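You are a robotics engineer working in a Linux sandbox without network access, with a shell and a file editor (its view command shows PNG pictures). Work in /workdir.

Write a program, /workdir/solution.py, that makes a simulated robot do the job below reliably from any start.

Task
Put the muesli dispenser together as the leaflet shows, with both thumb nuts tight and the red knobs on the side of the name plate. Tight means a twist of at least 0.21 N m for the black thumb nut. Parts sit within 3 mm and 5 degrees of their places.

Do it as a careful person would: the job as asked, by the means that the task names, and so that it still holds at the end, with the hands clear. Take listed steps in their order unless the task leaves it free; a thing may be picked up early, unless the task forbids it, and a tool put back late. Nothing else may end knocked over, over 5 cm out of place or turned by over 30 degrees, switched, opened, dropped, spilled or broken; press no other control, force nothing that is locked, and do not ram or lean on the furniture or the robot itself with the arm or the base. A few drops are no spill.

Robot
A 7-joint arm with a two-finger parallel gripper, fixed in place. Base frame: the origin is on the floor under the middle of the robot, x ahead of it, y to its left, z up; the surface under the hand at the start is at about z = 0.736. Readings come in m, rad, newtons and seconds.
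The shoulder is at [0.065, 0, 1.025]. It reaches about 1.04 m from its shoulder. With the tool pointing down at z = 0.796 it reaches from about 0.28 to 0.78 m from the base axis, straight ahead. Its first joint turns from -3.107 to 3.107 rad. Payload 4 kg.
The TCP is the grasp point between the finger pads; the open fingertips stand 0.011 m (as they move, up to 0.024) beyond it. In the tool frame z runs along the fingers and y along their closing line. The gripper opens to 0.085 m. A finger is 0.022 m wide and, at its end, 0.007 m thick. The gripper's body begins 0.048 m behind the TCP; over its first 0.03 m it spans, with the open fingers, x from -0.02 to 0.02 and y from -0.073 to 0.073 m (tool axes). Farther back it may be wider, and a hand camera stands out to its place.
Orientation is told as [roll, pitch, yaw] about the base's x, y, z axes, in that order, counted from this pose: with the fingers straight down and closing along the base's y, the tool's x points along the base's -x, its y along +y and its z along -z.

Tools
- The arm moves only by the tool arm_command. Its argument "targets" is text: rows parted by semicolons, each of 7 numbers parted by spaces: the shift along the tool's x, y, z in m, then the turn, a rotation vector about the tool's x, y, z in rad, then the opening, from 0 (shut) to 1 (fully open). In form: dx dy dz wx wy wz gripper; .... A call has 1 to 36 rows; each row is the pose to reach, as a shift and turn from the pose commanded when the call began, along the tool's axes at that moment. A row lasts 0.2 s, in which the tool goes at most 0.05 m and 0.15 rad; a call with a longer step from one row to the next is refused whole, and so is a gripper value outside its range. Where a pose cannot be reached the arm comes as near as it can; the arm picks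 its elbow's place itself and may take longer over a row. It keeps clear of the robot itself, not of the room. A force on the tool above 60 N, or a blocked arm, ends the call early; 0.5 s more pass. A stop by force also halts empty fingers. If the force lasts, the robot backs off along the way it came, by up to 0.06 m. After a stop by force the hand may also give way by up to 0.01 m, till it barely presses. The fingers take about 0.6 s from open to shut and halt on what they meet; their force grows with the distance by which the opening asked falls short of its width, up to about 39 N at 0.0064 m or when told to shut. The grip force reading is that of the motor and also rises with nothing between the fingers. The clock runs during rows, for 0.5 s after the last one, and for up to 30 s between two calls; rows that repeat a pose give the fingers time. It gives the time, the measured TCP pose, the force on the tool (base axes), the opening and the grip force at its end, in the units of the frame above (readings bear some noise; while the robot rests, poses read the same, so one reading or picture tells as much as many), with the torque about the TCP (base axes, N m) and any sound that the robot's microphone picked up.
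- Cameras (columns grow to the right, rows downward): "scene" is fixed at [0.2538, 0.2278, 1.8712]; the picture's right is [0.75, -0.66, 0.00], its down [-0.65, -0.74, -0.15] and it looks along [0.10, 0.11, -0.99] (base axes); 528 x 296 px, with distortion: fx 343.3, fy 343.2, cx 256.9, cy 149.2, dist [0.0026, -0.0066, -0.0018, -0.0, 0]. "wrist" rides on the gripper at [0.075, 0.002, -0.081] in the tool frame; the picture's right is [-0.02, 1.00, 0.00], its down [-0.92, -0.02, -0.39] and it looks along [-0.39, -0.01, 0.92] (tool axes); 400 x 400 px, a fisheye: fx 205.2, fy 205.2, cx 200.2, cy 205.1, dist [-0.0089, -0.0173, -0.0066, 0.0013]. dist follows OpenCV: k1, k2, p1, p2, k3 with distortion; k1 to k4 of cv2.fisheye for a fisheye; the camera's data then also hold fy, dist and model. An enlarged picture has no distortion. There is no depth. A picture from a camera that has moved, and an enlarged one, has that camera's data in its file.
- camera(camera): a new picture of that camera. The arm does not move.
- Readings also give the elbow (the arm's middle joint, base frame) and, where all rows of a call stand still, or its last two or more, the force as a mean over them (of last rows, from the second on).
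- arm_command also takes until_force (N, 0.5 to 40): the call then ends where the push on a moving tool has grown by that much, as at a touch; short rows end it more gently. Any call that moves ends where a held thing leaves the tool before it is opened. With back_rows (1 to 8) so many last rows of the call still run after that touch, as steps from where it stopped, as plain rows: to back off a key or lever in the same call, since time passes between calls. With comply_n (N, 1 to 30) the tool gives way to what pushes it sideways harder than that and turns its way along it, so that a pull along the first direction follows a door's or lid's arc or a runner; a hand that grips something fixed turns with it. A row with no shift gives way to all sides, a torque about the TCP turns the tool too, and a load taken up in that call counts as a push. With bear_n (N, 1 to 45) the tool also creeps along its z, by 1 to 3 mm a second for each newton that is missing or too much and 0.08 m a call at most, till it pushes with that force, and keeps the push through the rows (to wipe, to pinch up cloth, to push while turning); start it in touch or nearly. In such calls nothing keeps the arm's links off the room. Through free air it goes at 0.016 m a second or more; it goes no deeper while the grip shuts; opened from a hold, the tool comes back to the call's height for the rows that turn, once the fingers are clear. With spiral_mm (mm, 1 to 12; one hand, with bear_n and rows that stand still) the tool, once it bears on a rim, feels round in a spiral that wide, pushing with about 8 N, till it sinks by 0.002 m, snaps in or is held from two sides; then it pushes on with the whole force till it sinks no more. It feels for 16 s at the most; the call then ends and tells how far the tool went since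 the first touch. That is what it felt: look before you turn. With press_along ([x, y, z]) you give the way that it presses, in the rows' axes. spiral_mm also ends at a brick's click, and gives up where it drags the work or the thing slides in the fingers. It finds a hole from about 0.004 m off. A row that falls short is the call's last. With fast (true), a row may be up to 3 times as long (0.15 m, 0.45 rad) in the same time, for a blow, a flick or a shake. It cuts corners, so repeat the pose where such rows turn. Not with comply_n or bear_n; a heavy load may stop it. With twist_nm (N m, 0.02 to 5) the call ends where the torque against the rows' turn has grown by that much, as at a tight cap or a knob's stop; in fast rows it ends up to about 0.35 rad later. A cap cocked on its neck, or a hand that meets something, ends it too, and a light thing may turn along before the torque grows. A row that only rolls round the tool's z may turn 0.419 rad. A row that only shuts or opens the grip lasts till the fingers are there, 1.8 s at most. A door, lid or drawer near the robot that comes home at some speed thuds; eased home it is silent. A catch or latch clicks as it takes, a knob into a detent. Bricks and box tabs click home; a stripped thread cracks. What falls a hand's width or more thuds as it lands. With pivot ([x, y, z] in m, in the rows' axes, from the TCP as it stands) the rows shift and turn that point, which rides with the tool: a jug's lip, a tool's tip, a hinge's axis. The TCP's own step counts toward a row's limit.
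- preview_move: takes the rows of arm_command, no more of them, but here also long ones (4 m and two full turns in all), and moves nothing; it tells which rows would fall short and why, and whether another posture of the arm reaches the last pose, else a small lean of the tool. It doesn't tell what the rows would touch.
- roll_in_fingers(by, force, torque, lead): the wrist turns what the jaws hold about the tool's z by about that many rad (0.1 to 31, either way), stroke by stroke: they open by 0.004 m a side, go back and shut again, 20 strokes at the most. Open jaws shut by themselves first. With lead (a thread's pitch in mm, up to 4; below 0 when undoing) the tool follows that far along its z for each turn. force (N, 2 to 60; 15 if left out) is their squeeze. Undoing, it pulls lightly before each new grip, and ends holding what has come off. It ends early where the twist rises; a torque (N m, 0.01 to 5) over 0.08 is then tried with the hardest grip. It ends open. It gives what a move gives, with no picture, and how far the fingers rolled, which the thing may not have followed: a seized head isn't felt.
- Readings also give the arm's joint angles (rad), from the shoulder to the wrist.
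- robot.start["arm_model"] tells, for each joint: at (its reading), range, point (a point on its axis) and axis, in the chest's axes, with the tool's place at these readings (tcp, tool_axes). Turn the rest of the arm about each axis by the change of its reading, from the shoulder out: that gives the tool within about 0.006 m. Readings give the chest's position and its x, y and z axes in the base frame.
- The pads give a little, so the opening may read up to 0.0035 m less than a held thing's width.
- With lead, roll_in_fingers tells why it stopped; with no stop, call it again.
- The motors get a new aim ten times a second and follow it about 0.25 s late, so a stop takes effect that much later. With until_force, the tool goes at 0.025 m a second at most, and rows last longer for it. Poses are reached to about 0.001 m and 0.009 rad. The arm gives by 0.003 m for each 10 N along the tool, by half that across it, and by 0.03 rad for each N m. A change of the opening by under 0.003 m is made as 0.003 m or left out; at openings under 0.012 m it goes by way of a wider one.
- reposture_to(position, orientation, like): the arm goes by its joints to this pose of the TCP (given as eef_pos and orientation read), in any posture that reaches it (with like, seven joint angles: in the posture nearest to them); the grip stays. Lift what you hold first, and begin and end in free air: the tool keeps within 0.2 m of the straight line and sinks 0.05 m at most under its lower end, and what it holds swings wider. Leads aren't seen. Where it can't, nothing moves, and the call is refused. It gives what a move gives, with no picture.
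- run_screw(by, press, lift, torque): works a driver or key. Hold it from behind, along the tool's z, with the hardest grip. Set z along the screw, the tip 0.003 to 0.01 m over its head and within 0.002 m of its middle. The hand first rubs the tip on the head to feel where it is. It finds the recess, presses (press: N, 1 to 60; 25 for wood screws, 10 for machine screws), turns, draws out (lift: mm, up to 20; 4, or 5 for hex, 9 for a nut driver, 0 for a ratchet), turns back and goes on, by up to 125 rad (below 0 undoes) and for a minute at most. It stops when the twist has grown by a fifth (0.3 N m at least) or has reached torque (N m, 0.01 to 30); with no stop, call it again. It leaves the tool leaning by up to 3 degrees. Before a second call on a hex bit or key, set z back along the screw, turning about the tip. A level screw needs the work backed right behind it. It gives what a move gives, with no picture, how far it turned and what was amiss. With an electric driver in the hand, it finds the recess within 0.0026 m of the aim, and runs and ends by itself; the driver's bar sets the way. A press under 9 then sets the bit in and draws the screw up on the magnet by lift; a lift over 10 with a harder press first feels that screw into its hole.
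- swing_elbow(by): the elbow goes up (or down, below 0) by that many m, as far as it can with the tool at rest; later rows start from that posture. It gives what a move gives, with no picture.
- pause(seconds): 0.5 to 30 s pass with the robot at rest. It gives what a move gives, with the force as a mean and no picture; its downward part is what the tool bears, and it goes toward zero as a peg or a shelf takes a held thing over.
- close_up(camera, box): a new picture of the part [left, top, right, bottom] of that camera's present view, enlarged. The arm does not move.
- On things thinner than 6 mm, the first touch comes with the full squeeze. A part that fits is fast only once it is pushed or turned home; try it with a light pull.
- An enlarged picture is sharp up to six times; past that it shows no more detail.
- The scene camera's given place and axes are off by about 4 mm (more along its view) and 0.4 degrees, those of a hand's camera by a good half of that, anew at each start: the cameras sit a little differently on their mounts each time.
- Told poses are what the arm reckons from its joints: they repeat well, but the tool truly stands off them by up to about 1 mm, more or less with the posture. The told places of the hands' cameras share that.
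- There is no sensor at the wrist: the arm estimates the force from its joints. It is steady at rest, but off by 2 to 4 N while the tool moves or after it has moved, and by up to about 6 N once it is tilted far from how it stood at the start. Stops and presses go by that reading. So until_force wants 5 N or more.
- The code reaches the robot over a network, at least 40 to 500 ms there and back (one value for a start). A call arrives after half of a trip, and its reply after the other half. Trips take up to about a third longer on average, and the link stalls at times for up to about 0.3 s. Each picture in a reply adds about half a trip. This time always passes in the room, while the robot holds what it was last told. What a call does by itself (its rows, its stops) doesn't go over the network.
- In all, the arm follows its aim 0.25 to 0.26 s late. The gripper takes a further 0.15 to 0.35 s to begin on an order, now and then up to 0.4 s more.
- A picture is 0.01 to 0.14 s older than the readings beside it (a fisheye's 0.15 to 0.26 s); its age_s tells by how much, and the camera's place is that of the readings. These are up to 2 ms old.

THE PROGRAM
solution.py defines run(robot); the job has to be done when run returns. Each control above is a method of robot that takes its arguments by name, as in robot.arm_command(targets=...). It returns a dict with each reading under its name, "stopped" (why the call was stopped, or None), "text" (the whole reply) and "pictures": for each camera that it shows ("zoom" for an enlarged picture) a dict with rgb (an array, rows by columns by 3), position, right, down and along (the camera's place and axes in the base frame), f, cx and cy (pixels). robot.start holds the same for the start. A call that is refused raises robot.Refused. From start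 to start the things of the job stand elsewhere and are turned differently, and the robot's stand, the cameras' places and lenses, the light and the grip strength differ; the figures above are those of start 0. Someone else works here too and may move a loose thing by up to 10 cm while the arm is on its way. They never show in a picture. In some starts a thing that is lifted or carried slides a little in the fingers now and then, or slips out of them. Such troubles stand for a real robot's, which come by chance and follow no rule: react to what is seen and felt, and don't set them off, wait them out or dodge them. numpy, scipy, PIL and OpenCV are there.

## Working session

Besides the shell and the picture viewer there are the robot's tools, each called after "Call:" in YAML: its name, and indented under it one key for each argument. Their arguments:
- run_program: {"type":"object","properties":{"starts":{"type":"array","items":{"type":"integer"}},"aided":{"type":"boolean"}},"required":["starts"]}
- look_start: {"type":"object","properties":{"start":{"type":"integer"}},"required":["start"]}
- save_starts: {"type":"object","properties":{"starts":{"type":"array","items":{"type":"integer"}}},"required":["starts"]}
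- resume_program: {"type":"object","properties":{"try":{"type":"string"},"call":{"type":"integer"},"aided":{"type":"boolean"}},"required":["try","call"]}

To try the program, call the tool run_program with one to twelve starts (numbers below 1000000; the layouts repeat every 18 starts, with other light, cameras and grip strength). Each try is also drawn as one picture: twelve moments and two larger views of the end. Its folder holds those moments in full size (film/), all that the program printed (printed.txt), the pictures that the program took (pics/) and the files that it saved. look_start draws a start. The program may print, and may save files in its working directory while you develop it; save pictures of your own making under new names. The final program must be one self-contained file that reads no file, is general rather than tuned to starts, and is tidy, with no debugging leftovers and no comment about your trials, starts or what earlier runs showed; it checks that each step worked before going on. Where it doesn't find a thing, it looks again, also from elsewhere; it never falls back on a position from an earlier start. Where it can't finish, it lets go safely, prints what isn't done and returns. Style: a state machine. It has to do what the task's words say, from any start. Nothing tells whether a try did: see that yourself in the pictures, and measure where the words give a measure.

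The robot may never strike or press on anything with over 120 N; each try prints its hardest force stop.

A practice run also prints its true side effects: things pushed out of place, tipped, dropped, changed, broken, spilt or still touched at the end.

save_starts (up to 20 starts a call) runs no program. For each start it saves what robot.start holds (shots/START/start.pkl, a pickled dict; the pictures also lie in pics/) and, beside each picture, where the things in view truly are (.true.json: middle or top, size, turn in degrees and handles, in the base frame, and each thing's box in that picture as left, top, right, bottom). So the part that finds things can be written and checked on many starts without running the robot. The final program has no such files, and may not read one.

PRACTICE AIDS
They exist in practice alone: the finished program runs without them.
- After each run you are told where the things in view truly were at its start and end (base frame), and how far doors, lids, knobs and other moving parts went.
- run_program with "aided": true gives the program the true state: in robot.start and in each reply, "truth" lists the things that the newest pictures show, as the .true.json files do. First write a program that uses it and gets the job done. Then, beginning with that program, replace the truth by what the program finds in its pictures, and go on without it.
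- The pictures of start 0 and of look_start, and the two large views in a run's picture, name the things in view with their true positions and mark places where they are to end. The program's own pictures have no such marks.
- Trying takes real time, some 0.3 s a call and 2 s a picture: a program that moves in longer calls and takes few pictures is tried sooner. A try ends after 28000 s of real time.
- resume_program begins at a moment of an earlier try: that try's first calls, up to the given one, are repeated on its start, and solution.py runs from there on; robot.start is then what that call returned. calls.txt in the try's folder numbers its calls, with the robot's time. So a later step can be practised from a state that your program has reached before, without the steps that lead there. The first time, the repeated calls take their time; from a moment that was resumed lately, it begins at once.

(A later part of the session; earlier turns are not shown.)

Call:
run_program:
  starts: [198,199,200,201,202,203,204,205,206,207,208,209]

```text
start 198: the program ran to its end; ended at 1202 s after 619 calls; force stops 0; side effects: none; picture: runs/023_start198/film.png
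truly, at the start (base frame, m): muesli dispenser base middle [0.434, 0.416, 0.81], turned -33.0 degrees; crumb pan middle [0.097, 0.465, 0.745], turned -49.0 degrees; wire grate middle [0.521, 0.098, 0.752], turned -58.0 degrees; dispenser deck middle [0.334, 0.282, 0.741], turned 160.0 degrees; portion chute middle [0.324, 0.624, 0.781], turned -127.0 degrees; paddle wheel middle [0.055, 0.697, 0.754], turned -166.0 degrees; muesli hopper middle [0.216, 0.684, 0.804], turned -48.0 degrees; muesli hopper lid middle [0.201, 0.55, 0.754], turned -2.0 degrees; portion chute middle [0.683, 0.059, 0.781], turned -175.0 degrees; paddle wheel middle [0.56, 0.211, 0.754], turned -144.0 degrees; muesli hopper middle [0.8, 0.356, 0.804], turned 71.0 degrees; muesli hopper lid middle [0.727, 0.189, 0.754], turned 24.0 degrees; black thumb nut middle [0.154, 0.764, 0.744], turned 10.0 degrees; black thumb nut middle [0.446, 0.047, 0.744], turned -69.0 degrees
truly, at the end (base frame, m): muesli dispenser base middle [0.434, 0.416, 0.81], turned -33.0 degrees; crumb pan middle [0.434, 0.416, 0.759], turned 146.0 degrees; wire grate middle [0.434, 0.415, 0.77], turned -34.0 degrees; dispenser deck middle [0.434, 0.416, 0.87], turned 147.0 degrees; portion chute middle [0.385, 0.447, 0.892], turned 146.0 degrees; paddle wheel middle [0.475, 0.372, 0.901], turned -34.0 degrees; muesli hopper middle [0.386, 0.447, 0.994], turned -21.0 degrees; muesli hopper lid middle [0.386, 0.448, 1.072], turned -21.0 degrees; portion chute middle [0.482, 0.383, 0.892], turned 147.0 degrees; paddle wheel middle [0.377, 0.436, 0.901], turned -34.0 degrees; muesli hopper middle [0.483, 0.383, 0.994], turned 85.0 degrees; muesli hopper lid middle [0.483, 0.384, 1.072], turned 56.0 degrees; black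 thumb nut middle [0.546, 0.342, 0.883], turned -98.0 degrees; black thumb nut middle [0.321, 0.49, 0.883], turned 178.0 degrees
bring: stopped in row 10: the held thing left the tool; the commanded pose is now the measured one
The dispenser is put together.

start 199: the program ran to its end; ended at 1410 s after 614 calls; force stops 0; side effects: none; picture: runs/023_start199/film.png
truly, at the start (base frame, m): muesli dispenser base middle [0.602, 0.315, 0.819], turned 31.0 degrees; crumb pan middle [0.231, 0.412, 0.756], turned -56.0 degrees; wire grate middle [0.694, -0.062, 0.762], turned -51.0 degrees; dispenser deck middle [0.411, 0.195, 0.752], turned -49.0 degrees; portion chute middle [0.421, 0.425, 0.791], turned -147.0 degrees; paddle wheel middle [0.076, 0.602, 0.765], turned -68.0 degrees; muesli hopper middle [0.472, 0.543, 0.813], turned -89.0 degrees; muesli hopper lid middle [0.322, 0.548, 0.764], turned -147.0 degrees; portion chute middle [0.806, 0.276, 0.791], turned -70.0 degrees; paddle wheel middle [0.772, 0.078, 0.765], turned -52.0 degrees; muesli hopper middle [0.877, 0.143, 0.813], turned 96.0 degrees; muesli hopper lid middle [0.674, 0.177, 0.764], turned -36.0 degrees; black thumb nut middle [0.185, 0.645, 0.755], turned 96.0 degrees; black thumb nut middle [0.577, 0.061, 0.755], turned 110.0 degrees
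truly, at the end (base frame, m): muesli dispenser base middle [0.602, 0.315, 0.819], turned 31.0 degrees; crumb pan middle [0.601, 0.314, 0.769], turned -149.0 degrees; wire grate middle [0.602, 0.315, 0.78], turned -149.0 degrees; dispenser deck middle [0.602, 0.315, 0.879], turned 31.0 degrees; portion chute middle [0.553, 0.285, 0.901], turned 31.0 degrees; paddle wheel middle [0.657, 0.332, 0.91], turned 31.0 degrees; muesli hopper middle [0.553, 0.286, 1.001], turned -132.0 degrees; muesli hopper lid middle [0.65, 0.344, 1.077], turned -147.0 degrees; portion chute middle [0.651, 0.344, 0.901], turned -149.0 degrees; paddle wheel middle [0.559, 0.274, 0.91], turned 31.0 degrees; muesli hopper middle [0.651, 0.344, 1.001], turned 109.0 degrees; muesli hopper lid middle [0.553, 0.286, 1.077], turned -20.0 degrees; black thumb nut middle [0.716, 0.382, 0.892], turned 1.0 degrees; black thumb nut middle [0.488, 0.247, 0.892], turned 95.0 degrees
The dispenser is put together.

start 200: the program ran to its end; ended at 1202 s after 606 calls; force stops 0; side effects: none; picture: runs/023_start200/film.png
truly, at the start (base frame, m): muesli dispenser base middle [0.57, 0.037, 0.813], turned -103.0 degrees; crumb pan middle [0.45, 0.321, 0.751], turned -105.0 degrees; wire grate middle [0.371, -0.254, 0.758], turned -86.0 degrees; dispenser deck middle [0.418, 0.037, 0.747], turned -95.0 degrees; portion chute middle [0.716, 0.033, 0.785], turned 5.0 degrees; paddle wheel middle [0.574, 0.387, 0.76], turned 5.0 degrees; muesli hopper middle [0.716, 0.23, 0.808], turned 161.0 degrees; muesli hopper lid middle [0.589, 0.253, 0.76], turned -108.0 degrees; portion chute middle [0.709, -0.137, 0.785], turned -140.0 degrees; paddle wheel middle [0.597, -0.507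, 0.76], turned 113.0 degrees; muesli hopper middle [0.641, -0.252, 0.808], turned -115.0 degrees; muesli hopper lid middle [0.484, -0.258, 0.76], turned 11.0 degrees; black thumb nut middle [0.713, 0.399, 0.75], turned 121.0 degrees; black thumb nut middle [0.529, -0.377, 0.75], turned 56.0 degrees
truly, at the end (base frame, m): muesli dispenser base middle [0.57, 0.037, 0.813], turned -103.0 degrees; crumb pan middle [0.569, 0.037, 0.764], turned -103.0 degrees; wire grate middle [0.57, 0.037, 0.775], turned 77.0 degrees; dispenser deck middle [0.57, 0.038, 0.872], turned -103.0 degrees; portion chute middle [0.557, -0.017, 0.893], turned 77.0 degrees; paddle wheel middle [0.57, 0.095, 0.902], turned -103.0 degrees; muesli hopper middle [0.557, -0.017, 0.991], turned 165.0 degrees; muesli hopper lid middle [0.558, -0.016, 1.066], turned -150.0 degrees; portion chute middle [0.582, 0.092, 0.893], turned -103.0 degrees; paddle wheel middle [0.545, -0.013, 0.902], turned -103.0 degrees; muesli hopper middle [0.582, 0.091, 0.991], turned -83.0 degrees; muesli hopper lid middle [0.582, 0.091, 1.066], turned 45.0 degrees; black thumb nut middle [0.541, -0.089, 0.884], turned -3.0 degrees; black thumb nut middle [0.599, 0.164, 0.884], turned -11.0 degrees
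lift: stopped in row 6: the held thing left the tool; the commanded pose is now the measured one
The dispenser is put together.

start 201: the program ran to its end; ended at 1359 s after 671 calls; force stops 0; side effects: none; picture: runs/023_start201/film.png
truly, at the start (base frame, m): muesli dispenser base middle [0.636, 0.243, 0.819], turned -86.0 degrees; crumb pan middle [0.286, 0.353, 0.757], turned -66.0 degrees; wire grate middle [0.568, -0.138, 0.764], turned -57.0 degrees; dispenser deck middle [0.465, 0.116, 0.754], turned -77.0 degrees; portion chute middle [0.248, 0.616, 0.791], turned -79.0 degrees; paddle wheel middle [0.527, 0.494, 0.766], turned 39.0 degrees; muesli hopper middle [0.434, 0.697, 0.813], turned 120.0 degrees; muesli hopper lid middle [0.425, 0.428, 0.766], turned -61.0 degrees; portion chute middle [0.688, -0.244, 0.791], turned 43.0 degrees; paddle wheel middle [0.731, -0.144, 0.766], turned -33.0 degrees; muesli hopper middle [0.815, 0.105, 0.813], turned -50.0 degrees; muesli hopper lid middle [0.919, -0.18, 0.766], turned 179.0 degrees; black thumb nut middle [0.443, 0.569, 0.756], turned 117.0 degrees; black thumb nut middle [0.669, 0.011, 0.756], turned 69.0 degrees
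truly, at the end (base frame, m): muesli dispenser base middle [0.636, 0.242, 0.819], turned -86.0 degrees; crumb pan middle [0.635, 0.242, 0.771], turned -86.0 degrees; wire grate middle [0.636, 0.242, 0.781], turned -86.0 degrees; dispenser deck middle [0.636, 0.242, 0.877], turned -86.0 degrees; portion chute middle [0.64, 0.187, 0.898], turned -86.0 degrees; paddle wheel middle [0.627, 0.187, 0.906], turned -86.0 degrees; muesli hopper middle [0.64, 0.187, 0.994], turned 98.0 degrees; muesli hopper lid middle [0.631, 0.297, 1.068], turned -68.0 degrees; portion chute middle [0.632, 0.296, 0.898], turned 94.0 degrees; paddle wheel middle [0.618, 0.296, 0.906], turned -86.0 degrees; muesli hopper middle [0.631, 0.296, 0.994], turned -32.0 degrees; muesli hopper lid middle [0.64, 0.187, 1.068], turned -149.0 degrees; black thumb nut middle [0.646, 0.115, 0.889], turned -53.0 degrees; black thumb nut middle [0.626, 0.37, 0.889], turned -20.0 degrees
approach: the wheel is not where it was
lift: stopped in row 7: the held thing left the tool; the commanded pose is now the measured one
lift: stopped in row 6: the held thing left the tool; the commanded pose is now the measured one
bring: stopped in row 8: the held thing left the tool; the commanded pose is now the measured one
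The dispenser is put together.

start 202: the program ran to its end; ended at 1227 s after 639 calls; force stops 0; side effects: none; picture: runs/023_start202/film.png
truly, at the start (base frame, m): muesli dispenser base middle [0.46, -0.241, 0.816], turned -97.0 degrees; crumb pan middle [0.354, 0.087, 0.754], turned -109.0 degrees; wire grate middle [0.261, -0.562, 0.761], turned -99.0 degrees; dispenser deck middle [0.307, -0.195, 0.751], turned 78.0 degrees; portion chute middle [0.607, -0.19, 0.788], turned -176.0 degrees; paddle wheel middle [0.509, 0.279, 0.763], turned -169.0 degrees; muesli hopper middle [0.667, 0.062, 0.81], turned -14.0 degrees; muesli hopper lid middle [0.498, 0.029, 0.763], turned 71.0 degrees; portion chute middle [0.595, -0.347, 0.788], turned 138.0 degrees; paddle wheel middle [0.397, -0.606, 0.763], turned -97.0 degrees; muesli hopper middle [0.456, -0.722, 0.81], turned 61.0 degrees; muesli hopper lid middle [0.425, -0.472, 0.763], turned -105.0 degrees; black thumb nut middle [0.613, -0.064, 0.753], turned -6.0 degrees; black thumb nut middle [0.554, -0.518, 0.753], turned -136.0 degrees; muesli dispenser leaflet middle [0.784, -0.299, 0.889], turned -98.0 degrees
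truly, at the end (base frame, m): muesli dispenser base middle [0.458, -0.241, 0.816], turned -97.0 degrees; crumb pan middle [0.458, -0.242, 0.768], turned 84.0 degrees; wire grate middle [0.459, -0.241, 0.778], turned -96.0 degrees; dispenser deck middle [0.459, -0.241, 0.874], turned 83.0 degrees; portion chute middle [0.465, -0.187, 0.895], turned -97.0 degrees; paddle wheel middle [0.439, -0.294, 0.903], turned -97.0 degrees; muesli hopper middle [0.464, -0.186, 0.991], turned -47.0 degrees; muesli hopper lid middle [0.465, -0.187, 1.065], turned 52.0 degrees; portion chute middle [0.451, -0.295, 0.895], turned 83.0 degrees; paddle wheel middle [0.452, -0.186, 0.903], turned -97.0 degrees; muesli hopper middle [0.452, -0.295, 0.991], turned 91.0 degrees; muesli hopper lid middle [0.451, -0.296, 1.065], turned -96.0 degrees; black thumb nut middle [0.474, -0.114, 0.886], turned -81.0 degrees; black thumb nut middle [0.443, -0.368, 0.886], turned -159.0 degrees
The dispenser is put together.

start 203: the program ran to its end; ended at 1280 s after 639 calls; force stops 0; side effects: none; picture: runs/023_start203/film.png
truly, at the start (base frame, m): muesli dispenser base middle [0.512, 0.026, 0.809], turned -86.0 degrees; crumb pan middle [0.276, 0.331, 0.747], turned 105.0 degrees; wire grate middle [0.412, -0.406, 0.754], turned 95.0 degrees; dispenser deck middle [0.359, -0.002, 0.743], turned -79.0 degrees; portion chute middle [0.544, 0.361, 0.781], turned 154.0 degrees; paddle wheel middle [0.4, 0.402, 0.756], turned 168.0 degrees; muesli hopper middle [0.678, 0.42, 0.803], turned -132.0 degrees; muesli hopper lid middle [0.43, 0.265, 0.756], turned -78.0 degrees; portion chute middle [0.658, -0.053, 0.781], turned -176.0 degrees; paddle wheel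 middle [0.518, -0.382, 0.756], turned 0.0 degrees; muesli hopper middle [0.655, -0.364, 0.803], turned 16.0 degrees; muesli hopper lid middle [0.586, -0.227, 0.756], turned -71.0 degrees; black thumb nut middle [0.6, 0.182, 0.746], turned 9.0 degrees; black thumb nut middle [0.723, -0.223, 0.746], turned -176.0 degrees
truly, at the end (base frame, m): muesli dispenser base middle [0.512, 0.026, 0.809], turned -86.0 degrees; crumb pan middle [0.512, 0.025, 0.76], turned -86.0 degrees; wire grate middle [0.513, 0.026, 0.771], turned 95.0 degrees; dispenser deck middle [0.512, 0.026, 0.867], turned -86.0 degrees; portion chute middle [0.508, 0.081, 0.888], turned 94.0 degrees; paddle wheel middle [0.503, -0.03, 0.896], turned -86.0 degrees; muesli hopper middle [0.561, 0.318, 0.786], turned -46.0 degrees; muesli hopper lid middle [0.43, 0.265, 0.756], turned -78.0 degrees; portion chute middle [0.515, -0.029, 0.888], turned -86.0 degrees; paddle wheel middle [0.494, 0.08, 0.896], turned -86.0 degrees; muesli hopper middle [0.508, 0.081, 0.984], turned 20.0 degrees; muesli hopper lid middle [0.586, -0.227, 0.756], turned -71.0 degrees; black thumb nut middle [0.502, 0.154, 0.879], turned 154.0 degrees; black thumb nut middle [0.521, -0.102, 0.879], turned -55.0 degrees
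bring: stopped in row 5: the held thing left the tool; the commanded pose is now the measured one
bring: stopped in row 7: the held thing left the tool; the commanded pose is now the measured one
approach: there is no free way
approach: there is no free way
approach: there is no free way
approach: there is no free way
approach: the hopper is not where it was
look_about: there is no free way
survey: there is no free way
approach: there is no free way
Not done: right hopper, left lid, right lid

start 204: the program ran to its end; ended at 1260 s after 622 calls; force stops 0; side effects: none; picture: runs/023_start204/film.png
truly, at the start (base frame, m): muesli dispenser base middle [0.487, 0.25, 0.819], turned -62.0 degrees; crumb pan middle [0.145, 0.415, 0.757], turned -56.0 degrees; wire grate middle [0.634, -0.143, 0.763], turned -45.0 degrees; dispenser deck middle [0.358, 0.12, 0.753], turned -45.0 degrees; portion chute middle [0.585, 0.377, 0.791], turned 67.0 degrees; paddle wheel middle [0.544, 0.457, 0.766], turned 122.0 degrees; muesli hopper middle [0.393, 0.573, 0.813], turned -56.0 degrees; muesli hopper lid middle [0.316, 0.457, 0.765], turned -50.0 degrees; portion chute middle [0.824, -0.172, 0.791], turned -125.0 degrees; paddle wheel middle [0.728, 0.22, 0.766], turned -107.0 degrees; muesli hopper middle [0.873, -0.012, 0.813], turned -122.0 degrees; muesli hopper lid middle [0.601, 0.044, 0.765], turned -44.0 degrees; black thumb nut middle [0.184, 0.526, 0.756], turned 148.0 degrees; black thumb nut middle [0.505, -0.064, 0.756], turned 170.0 degrees
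truly, at the end (base frame, m): muesli dispenser base middle [0.486, 0.25, 0.819], turned -62.0 degrees; crumb pan middle [0.487, 0.25, 0.77], turned -62.0 degrees; wire grate middle [0.487, 0.251, 0.781], turned -63.0 degrees; dispenser deck middle [0.487, 0.25, 0.876], turned -62.0 degrees; portion chute middle [0.461, 0.298, 0.897], turned 118.0 degrees; paddle wheel middle [0.501, 0.196, 0.906], turned -62.0 degrees; muesli hopper middle [0.461, 0.298, 0.994], turned -76.0 degrees; muesli hopper lid middle [0.462, 0.298, 1.068], turned -77.0 degrees; portion chute middle [0.513, 0.201, 0.897], turned -62.0 degrees; paddle wheel middle [0.45, 0.293, 0.906], turned -62.0 degrees; muesli hopper middle [0.513, 0.201, 0.994], turned -105.0 degrees; muesli hopper lid middle [0.513, 0.201, 1.068], turned -29.0 degrees; black thumb nut middle [0.546, 0.137, 0.889], turned 136.0 degrees; black thumb nut middle [0.426, 0.363, 0.889], turned -71.0 degrees
lift: stopped in row 6: the held thing left the tool; the commanded pose is now the measured one
The dispenser is put together.

start 205: the program ran to its end; ended at 1317 s after 632 calls; force stops 0; side effects: none; picture: runs/023_start205/film.png
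truly, at the start (base frame, m): muesli dispenser base middle [0.475, -0.234, 0.801], turned 80.0 degrees; crumb pan middle [0.347, 0.096, 0.741], turned -100.0 degrees; wire grate middle [0.275, -0.458, 0.748], turned -89.0 degrees; dispenser deck middle [0.321, -0.196, 0.738], turned -100.0 degrees; portion chute middle [0.67, -0.033, 0.775], turned -22.0 degrees; paddle wheel middle [0.477, 0.206, 0.75], turned 75.0 degrees; muesli hopper middle [0.743, 0.065, 0.796], turned 45.0 degrees; muesli hopper lid middle [0.554, 0.06, 0.75], turned -102.0 degrees; portion chute middle [0.578, -0.471, 0.775], turned 179.0 degrees; paddle wheel middle [0.359, -0.649, 0.75], turned 3.0 degrees; muesli hopper middle [0.539, -0.636, 0.796], turned 131.0 degrees; muesli hopper lid middle [0.422, -0.482, 0.75], turned -102.0 degrees; black thumb nut middle [0.716, 0.177, 0.74], turned 178.0 degrees; black thumb nut middle [0.68, -0.527, 0.74], turned 173.0 degrees
truly, at the end (base frame, m): muesli dispenser base middle [0.475, -0.233, 0.801], turned 80.0 degrees; crumb pan middle [0.475, -0.233, 0.754], turned 80.0 degrees; wire grate middle [0.475, -0.233, 0.764], turned -100.0 degrees; dispenser deck middle [0.475, -0.234, 0.858], turned -100.0 degrees; portion chute middle [0.484, -0.181, 0.878], turned -100.0 degrees; muesli hopper middle [0.466, -0.287, 0.972], turned 20.0 degrees; muesli hopper lid middle [0.465, -0.287, 1.044], turned -151.0 degrees; portion chute middle [0.466, -0.287, 0.878], turned -100.0 degrees; paddle wheel middle [0.497, -0.184, 0.886], turned 80.0 degrees; muesli hopper middle [0.484, -0.181, 0.972], turned 134.0 degrees; muesli hopper lid middle [0.484, -0.181, 1.044], turned -85.0 degrees; black thumb nut middle [0.454, -0.356, 0.87], turned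 -27.0 degrees; black thumb nut middle [0.496, -0.111, 0.87], turned 74.0 degrees
approach: the chute is not where it was
The dispenser is put together.

start 206: the program ran to its end; ended at 1340 s after 608 calls; force stops 0; side effects: none; picture: runs/023_start206/film.png
truly, at the start (base frame, m): muesli dispenser base middle [0.522, 0.229, 0.809], turned -45.0 degrees; crumb pan middle [0.233, 0.308, 0.748], turned -43.0 degrees; wire grate middle [0.615, -0.05, 0.755], turned 102.0 degrees; dispenser deck middle [0.4, 0.105, 0.745], turned 138.0 degrees; portion chute middle [0.632, 0.35, 0.782], turned 100.0 degrees; paddle wheel middle [0.235, 0.483, 0.757], turned -49.0 degrees; muesli hopper middle [0.266, 0.626, 0.803], turned -128.0 degrees; muesli hopper lid middle [0.386, 0.457, 0.757], turned -39.0 degrees; portion chute middle [0.703, 0.226, 0.782], turned -73.0 degrees; paddle wheel middle [0.754, -0.196, 0.757], turned 85.0 degrees; muesli hopper middle [0.928, -0.05, 0.803], turned -33.0 degrees; muesli hopper lid middle [0.79, 0.09, 0.757], turned -63.0 degrees; black thumb nut middle [0.481, 0.625, 0.748], turned -139.0 degrees; black thumb nut middle [0.745, -0.02, 0.748], turned -90.0 degrees
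truly, at the end (base frame, m): muesli dispenser base middle [0.521, 0.229, 0.809], turned -45.0 degrees; crumb pan middle [0.522, 0.229, 0.762], turned 135.0 degrees; wire grate middle [0.521, 0.23, 0.772], turned 136.0 degrees; dispenser deck middle [0.521, 0.23, 0.866], turned 135.0 degrees; portion chute middle [0.559, 0.191, 0.886], turned 135.0 degrees; paddle wheel middle [0.474, 0.258, 0.895], turned -45.0 degrees; muesli hopper middle [0.483, 0.267, 0.981], turned -171.0 degrees; muesli hopper lid middle [0.484, 0.268, 1.054], turned -67.0 degrees; portion chute middle [0.483, 0.267, 0.886], turned -45.0 degrees; paddle wheel middle [0.55, 0.183, 0.895], turned -45.0 degrees; muesli hopper middle [0.56, 0.19, 0.981], turned 1.0 degrees; muesli hopper lid middle [0.56, 0.191, 1.054], turned -44.0 degrees; black thumb nut middle [0.61, 0.14, 0.878], turned -172.0 degrees; black thumb nut middle [0.432, 0.317, 0.878], turned -56.0 degrees
The dispenser is put together.

start 207: the program ran to its end; ended at 1319 s after 590 calls; force stops 0; side effects: none; picture: runs/023_start207/film.png
truly, at the start (base frame, m): muesli dispenser base middle [0.551, 0.161, 0.814], turned -74.0 degrees; crumb pan middle [0.311, 0.406, 0.75], turned -79.0 degrees; wire grate middle [0.499, -0.266, 0.756], turned 150.0 degrees; dispenser deck middle [0.375, 0.012, 0.746], turned 109.0 degrees; portion chute middle [0.692, 0.159, 0.785], turned 39.0 degrees; paddle wheel middle [0.478, 0.545, 0.759], turned -80.0 degrees; muesli hopper middle [0.62, 0.495, 0.808], turned 138.0 degrees; muesli hopper lid middle [0.484, 0.38, 0.758], turned -74.0 degrees; portion chute middle [0.681, -0.082, 0.785], turned -76.0 degrees; paddle wheel middle [0.669, -0.331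, 0.759], turned -176.0 degrees; muesli hopper middle [0.79, -0.195, 0.808], turned 138.0 degrees; muesli hopper lid middle [0.561, -0.073, 0.758], turned -71.0 degrees; black thumb nut middle [0.327, 0.634, 0.749], turned -59.0 degrees; black thumb nut middle [0.738, -0.055, 0.749], turned -44.0 degrees
truly, at the end (base frame, m): muesli dispenser base middle [0.55, 0.16, 0.814], turned -74.0 degrees; crumb pan middle [0.55, 0.159, 0.763], turned -74.0 degrees; wire grate middle [0.551, 0.161, 0.774], turned 107.0 degrees; dispenser deck middle [0.55, 0.161, 0.874], turned 106.0 degrees; portion chute middle [0.567, 0.105, 0.896], turned 106.0 degrees; paddle wheel middle [0.553, 0.102, 0.904], turned -74.0 degrees; muesli hopper middle [0.534, 0.215, 0.996], turned 92.0 degrees; muesli hopper lid middle [0.566, 0.105, 1.073], turned -116.0 degrees; portion chute middle [0.534, 0.215, 0.896], turned -74.0 degrees; paddle wheel middle [0.52, 0.212, 0.904], turned -74.0 degrees; muesli hopper middle [0.567, 0.105, 0.996], turned -161.0 degrees; muesli hopper lid middle [0.534, 0.216, 1.073], turned -50.0 degrees; black thumb nut middle [0.513, 0.288, 0.887], turned -118.0 degrees; black thumb nut middle [0.588, 0.033, 0.887], turned 102.0 degrees
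grasp: the fingers missed
The dispenser is put together.

start 208: the program ran to its end; ended at 1253 s after 621 calls; force stops 0; side effects: none; picture: runs/023_start208/film.png
truly, at the start (base frame, m): muesli dispenser base middle [0.593, 0.107, 0.82], turned -78.0 degrees; crumb pan middle [0.388, 0.394, 0.757], turned -91.0 degrees; wire grate middle [0.474, -0.24, 0.764], turned 98.0 degrees; dispenser deck middle [0.446, 0.04, 0.753], turned -95.0 degrees; portion chute middle [0.725, 0.164, 0.792], turned -79.0 degrees; paddle wheel middle [0.396, 0.606, 0.766], turned 135.0 degrees; muesli hopper middle [0.618, 0.558, 0.814], turned 93.0 degrees; muesli hopper lid middle [0.62, 0.414, 0.766], turned -122.0 degrees; portion chute middle [0.743, -0.101, 0.792], turned 70.0 degrees; paddle wheel middle [0.647, -0.259, 0.766], turned 122.0 degrees; muesli hopper middle [0.802, -0.259, 0.814], turned 26.0 degrees; muesli hopper lid middle [0.629, -0.118, 0.766], turned -97.0 degrees; black thumb nut middle [0.275, 0.523, 0.756], turned -77.0 degrees; black thumb nut middle [0.694, -0.192, 0.756], turned -136.0 degrees
truly, at the end (base frame, m): muesli dispenser base middle [0.593, 0.107, 0.82], turned -78.0 degrees; crumb pan middle [0.593, 0.106, 0.771], turned 102.0 degrees; wire grate middle [0.593, 0.107, 0.781], turned 102.0 degrees; dispenser deck middle [0.593, 0.107, 0.878], turned -78.0 degrees; portion chute middle [0.582, 0.161, 0.9], turned -78.0 degrees; paddle wheel middle [0.591, 0.05, 0.908], turned -79.0 degrees; muesli hopper middle [0.604, 0.052, 0.998], turned 63.0 degrees; muesli hopper lid middle [0.605, 0.052, 1.073], turned -154.0 degrees; portion chute middle [0.604, 0.052, 0.9], turned 101.0 degrees;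 paddle wheel middle [0.569, 0.159, 0.908], turned -78.0 degrees; muesli hopper middle [0.582, 0.162, 0.998], turned 65.0 degrees; muesli hopper lid middle [0.582, 0.161, 1.073], turned -68.0 degrees; black thumb nut middle [0.567, 0.234, 0.891], turned 126.0 degrees; black thumb nut middle [0.619, -0.02, 0.891], turned 96.0 degrees
The dispenser is put together.

start 209: the program ran to its end; ended at 1320 s after 666 calls; force stops 0; side effects: none; picture: runs/023_start209/film.png
truly, at the start (base frame, m): muesli dispenser base middle [0.575, 0.112, 0.802], turned -62.0 degrees; crumb pan middle [0.304, 0.279, 0.741], turned -65.0 degrees; wire grate middle [0.577, -0.236, 0.748], turned -61.0 degrees; dispenser deck middle [0.46, 0.04, 0.738], turned -67.0 degrees; portion chute middle [0.357, 0.459, 0.775], turned 178.0 degrees; paddle wheel middle [0.489, 0.639, 0.75], turned 17.0 degrees; muesli hopper middle [0.529, 0.444, 0.796], turned 90.0 degrees; muesli hopper lid middle [0.426, 0.306, 0.75], turned -64.0 degrees; portion chute middle [0.694, 0.189, 0.775], turned -81.0 degrees; paddle wheel middle [0.842, -0.183, 0.75], turned 111.0 degrees; muesli hopper middle [0.979, -0.092, 0.796], turned -10.0 degrees; muesli hopper lid middle [0.686, -0.065, 0.75], turned -180.0 degrees; black thumb nut middle [0.303, 0.54, 0.74], turned -55.0 degrees; black thumb nut middle [0.745, -0.216, 0.74], turned -10.0 degrees
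truly, at the end (base frame, m): muesli dispenser base middle [0.574, 0.112, 0.802], turned -62.0 degrees; crumb pan middle [0.575, 0.112, 0.754], turned 118.0 degrees; wire grate middle [0.573, 0.112, 0.765], turned -62.0 degrees; dispenser deck middle [0.574, 0.112, 0.859], turned -62.0 degrees; portion chute middle [0.549, 0.16, 0.879], turned 118.0 degrees; paddle wheel middle [0.589, 0.058, 0.888], turned -62.0 degrees; muesli hopper middle [0.549, 0.16, 0.974], turned 61.0 degrees; muesli hopper lid middle [0.551, 0.16, 1.047], turned -96.0 degrees; portion chute middle [0.599, 0.064, 0.879], turned -62.0 degrees; paddle wheel middle [0.538, 0.154, 0.888], turned -62.0 degrees; muesli hopper middle [0.6, 0.064, 0.974], turned 38.0 degrees; muesli hopper lid middle [0.6, 0.064, 1.047], turned -170.0 degrees; black thumb nut middle [0.515, 0.223, 0.871], turned 88.0 degrees; black thumb nut middle [0.633, 0.001, 0.871], turned 87.0 degrees
lift: stopped in row 5: the held thing left the tool; the commanded pose is now the measured one
approach: the hopper is not where it was
The dispenser is put together.
```

View /workdir/runs/023_start203/film.png

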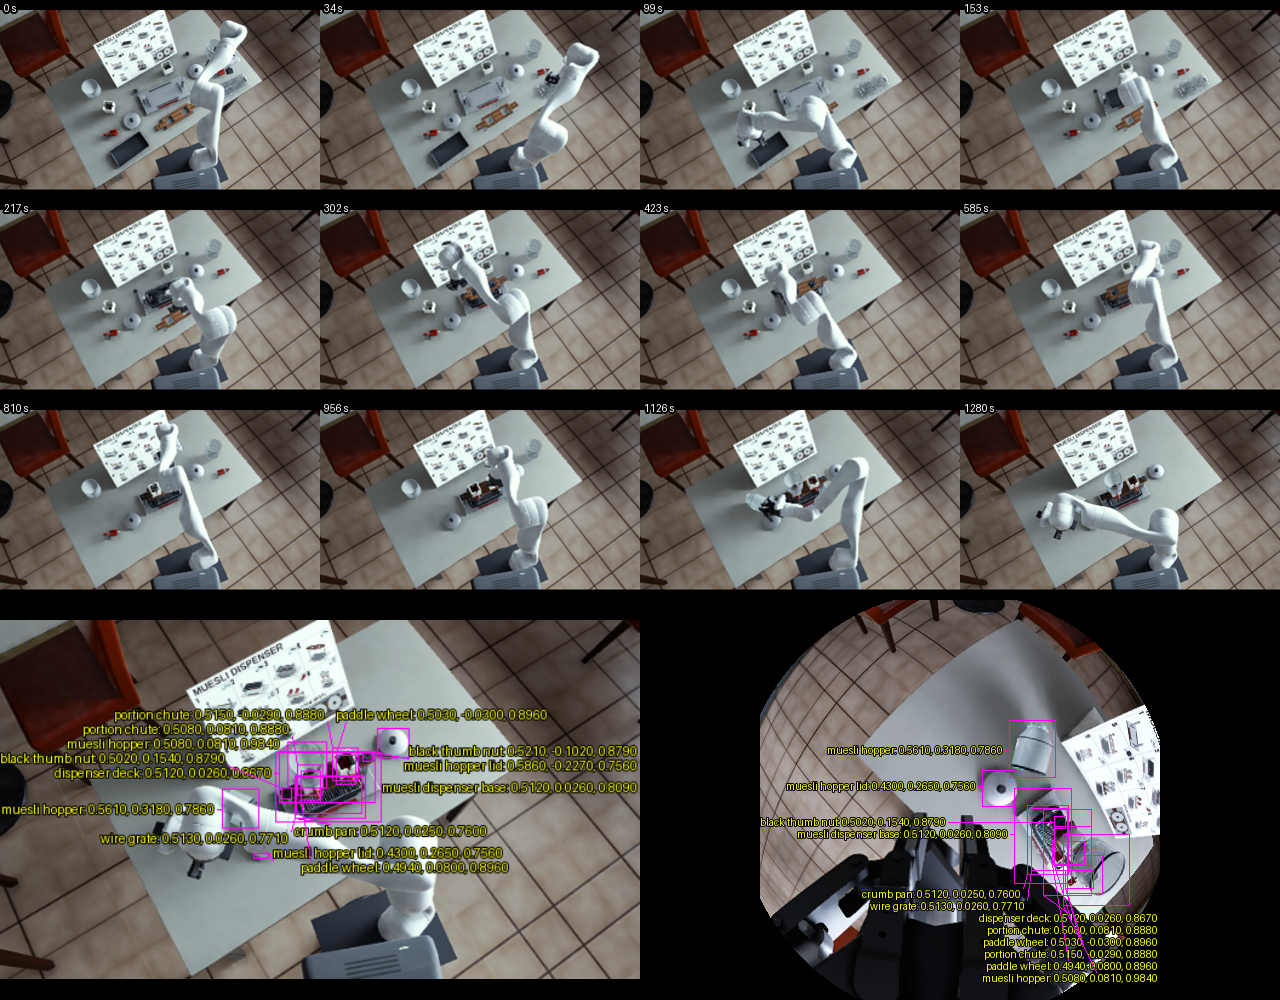

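```bash
cd /workdir; cp solution.py tmp/solution_023.py; ls runs/023_start203 runs/023_start205/film; ls runs/023_start203/pics | tail -5; tail -75 runs/023_start203/calls.txt | cut -c1-150
```

```text
runs/023_start203:
calls.txt
film
film.png
pics
printed.txt
solution.py

runs/023_start205/film:
00_0s.png
01_38s.png
02_106s.png
03_164s.png
04_231s.png
05_321s.png
06_449s.png
07_619s.png
08_850s.png
09_994s.png
10_1172s.png
11_1317s.png
690_zoom.png
691_zoom.json
691_zoom.png
692_zoom.json
692_zoom.png
565 1116.7 s close_up
566 1119.0 s arm_command
567 1119.1 s close_up
568 1126.4 s arm_command
569 1127.6 s arm_command
570 1127.7 s close_up
571 1127.9 s close_up
572 1128.1 s close_up
573 1133.6 s arm_command
574 1138.2 s arm_command
575 1139.7 s swing_elbow
576 1139.9 s close_up
577 1142.2 s arm_command
578 1142.3 s close_up
579 1144.6 s arm_command
580 1144.8 s close_up
581 1152.6 s arm_command
582 1153.8 s arm_command
583 1153.9 s close_up
584 1154.2 s close_up
585 1154.3 s close_up
586 1159.9 s arm_command
587 1164.5 s arm_command
588 1165.9 s swing_elbow
589 1166.0 s close_up
590 1168.3 s arm_command
591 1168.4 s close_up
592 1170.8 s arm_command
593 1170.9 s close_up
594 1177.7 s arm_command
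595 1179.0 s arm_command
596 1179.1 s close_up
597 1179.3 s close_up
598 1179.5 s close_up
599 1186.3 s arm_command
600 1186.4 s close_up
601 1186.6 s close_up
602 1186.8 s close_up
603 1189.4 s arm_command
604 1193.8 s arm_command
605 1197.8 s arm_command
606 1206.0 s arm_command
607 1208.3 s swing_elbow
608 1208.5 s close_up
609 1208.7 s close_up
610 1211.4 s arm_command
611 1211.5 s close_up
612 1211.7 s close_up
613 1214.5 s arm_command
614 1214.6 s close_up
615 1214.8 s close_up
616 1217.5 s arm_command
617 1217.6 s close_up
618 1217.8 s close_up
619 1220.5 s arm_command
620 1220.7 s close_up
621 1220.8 s close_up
622 1223.5 s arm_command
623 1223.7 s close_up
624 1223.9 s close_up
625 1226.6 s arm_command
626 1226.7 s close_up
627 1229.2 s arm_command
628 1229.4 s close_up
629 1231.9 s arm_command
630 1232.0 s close_up
631 1234.6 s arm_command
632 1234.8 s close_up
633 1269.5 s arm_command
634 1270.7 s arm_command
635 1270.9 s close_up
636 1271.0 s close_up
637 1271.2 s close_up
638 1275.3 s arm_command
639 1279.7 s arm_command
```

```bash
cd /workdir && cat dev/mc2.py; cat runs/023_start203/pics/692_zoom.json; ls runs/023_start203/pics | wc -l; ls runs/023_start203/pics | head -12 | tr '\n' ' '
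```

```text
from mc import *
for kind in sys.argv[2:]:
    c=Counter(); t0=time.time()
    for name,step,tb,j,part in cases(kind,KINDS[kind].rests[:2 if kind=="lid" else 3],int(sys.argv[1])):
        seq=''; keep=[(b,b.pose) for b in j.room.loose]
        for _ in range(5):
            e=next(filter(None,j.errands([part])),None)
            seq+='X' if not e else 'D' if e.spot is None else 'r' if e.part is not part else 'u' if min(map(lean_of,e.spot@KINDS[kind].likenesses()))<0.1 else 'o'
            if seq[-1] in 'XD': break
            e.part.pose=e.spot
        for b,p in keep: b.pose=p
        c[tb,seq+('' if seq[-1]=='D' else name[-3:])]+=1
    print(kind,' '.join('%s:%s=%d'%(''.join(str(k[0]).split()),k[1],v) for k,v in sorted(c.items())),'t%.0f'%(time.time()-t0),flush=True)
{"position": [0.4574, 0.2699, 0.9995], "right": [0.7238, -0.688, 0.0534], "down": [-0.6039, -0.669, -0.4333], "along": [0.3338, 0.2814, -0.8996], "f": 1081.3, "cx": 67.2, "cy": 447.6, "age_s": 0.181}582
000_scene.json 000_scene.png 000_wrist.json 000_wrist.png 002_wrist.json 002_wrist.png 003_scene.json 003_scene.png 009_zoom.json 009_zoom.png 010_zoom.json 010_zoom.png 
```

View /workdir/runs/023_start205/film.png

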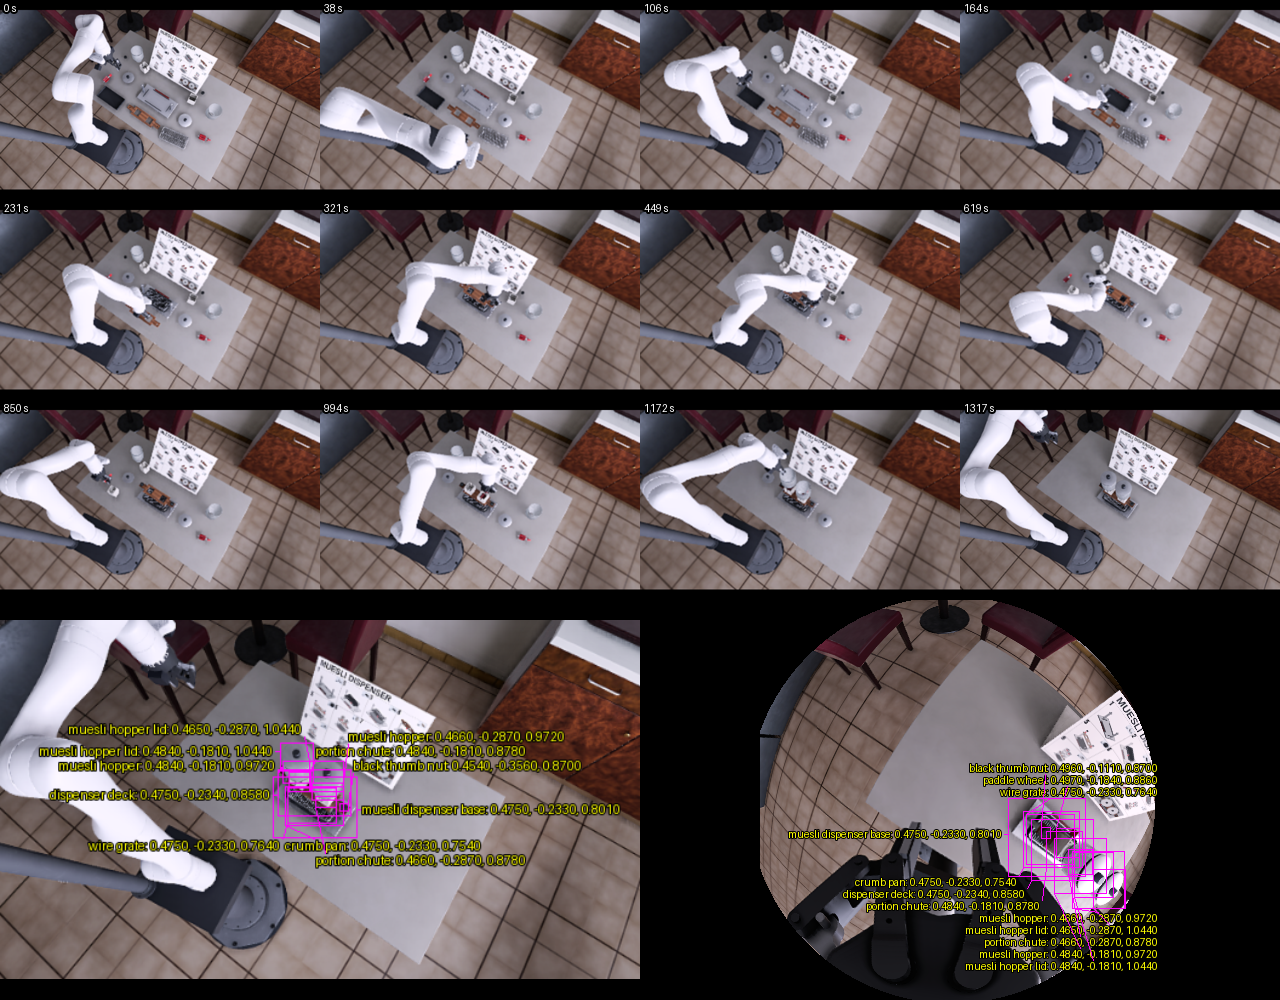

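```bash
cd /workdir && cat dev/mc.py; cat mont.py | head -20; cd runs/023_start203/pics; python3 - <<'E'
import sys,glob,cv2,numpy as np
fs=sorted(glob.glob('*_zoom.png'))[-62:]
ims=[]
for f in fs[:32]+fs[-4:]:
    im=cv2.resize(cv2.imread(f),(200,170)); cv2.putText(im,f[:3],(3,14),0,0.5,(0,255,255),1); ims.append(im)
cv2.imwrite('/workdir/tmp/m.png',np.vstack([np.hstack(ims[i:i+6]) for i in range(0,36,6)]))
E
```

```text
from rp import *
from collections import Counter
RUNS=['018_start%d'%n for n in (131,133,135,136,137,139,140,141,142,143)]+['016_start%d'%n for n in (108,109,110,111,112,114,116)]
def cases(kind,turns,per):
    rng=np.random.default_rng(1)
    for name in RUNS:
        step=kind if kind in('pan','grate','deck') else rng.choice(['left ','right '])+kind
        f='/workdir/tmp/job_%s_%s.pkl'%(name,step.replace(' ','_')); j=job_at(name,step); j.R=None
        part=j.wanted()[0]; a,b=part.position.copy(),j.seat()[:3,3]; ob=j.room.bodies(but=part)
        for _ in range(per):
            tb=turns[rng.integers(len(turns))]
            while True:
                p=a+(b-a)*max(rng.uniform(-0.4,1),0)+rng.normal(0,0.06,3); p[2]=j.room.table
                part.pose=upright(p,rng.uniform(0,6.3))@resting(part,tb).pose
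                if clearance(part,ob)>0.5*MM and min(clearance(o,[part]) for o in ob)>0.5*MM: break
            yield name,step,tb,j,part
if __name__=='__main__':
  for kind in sys.argv[2:]:
    c=Counter(); t0=time.time(); bad=[]
    for name,step,tb,j,part in cases(kind,[(0,0,0),*KINDS[kind].rests[:3 if kind=='wheel' else 1 if kind=='lid' else 2]],int(sys.argv[1])):
        e=next(filter(None,j.errands([part])),None)
        r='none' if not e else 'direct' if e.spot is None else 'room' if e.part is not part else 'up' if min(map(lean_of,e.spot@KINDS[kind].likenesses()))<0.1 else 'other'
        c[tb,r]+=1
        if not e: bad.append('   %s %s r %.2f %s'%(name[-3:],tb,bearing_of(part.centre)[1],why(j,part,APPROACH,j.grips[kind],j.room.bodies(but=part))))
    print(kind,' '.join('%s:%s=%d'%(''.join(str(k[0]).split()),k[1],v) for k,v in sorted(c.items())),'t%.0f'%(time.time()-t0)); print('\n'.join(b[:150].replace("'","") for b in bad[:7]),flush=True)
import sys,cv2,numpy as np,os
def mont(files,out,cols=3,scale=1.0,label=True):
    ims=[]
    for f in files:
        im=cv2.imread(f) if isinstance(f,str) else f
        if scale!=1: im=cv2.resize(im,None,fx=scale,fy=scale,interpolation=cv2.INTER_CUBIC if scale>1 else cv2.INTER_AREA)
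        im=im.copy()
        if label and isinstance(f,str): cv2.putText(im,os.path.basename(f)[:-4],(3,14),0,0.45,(0,255,255),1)
        ims.append(im)
    h=max(i.shape[0] for i in ims);w=max(i.shape[1] for i in ims)
    rows=(len(ims)+cols-1)//cols
    M=np.zeros((rows*h,min(cols,len(ims))*w,3),np.uint8)
    for k,i in enumerate(ims): M[k//cols*h:k//cols*h+i.shape[0],k%cols*w:k%cols*w+i.shape[1]]=i
    cv2.imwrite(out,M)
if __name__=='__main__':
    mont(sys.argv[4:],sys.argv[1],int(sys.argv[2]),float(sys.argv[3]))
```

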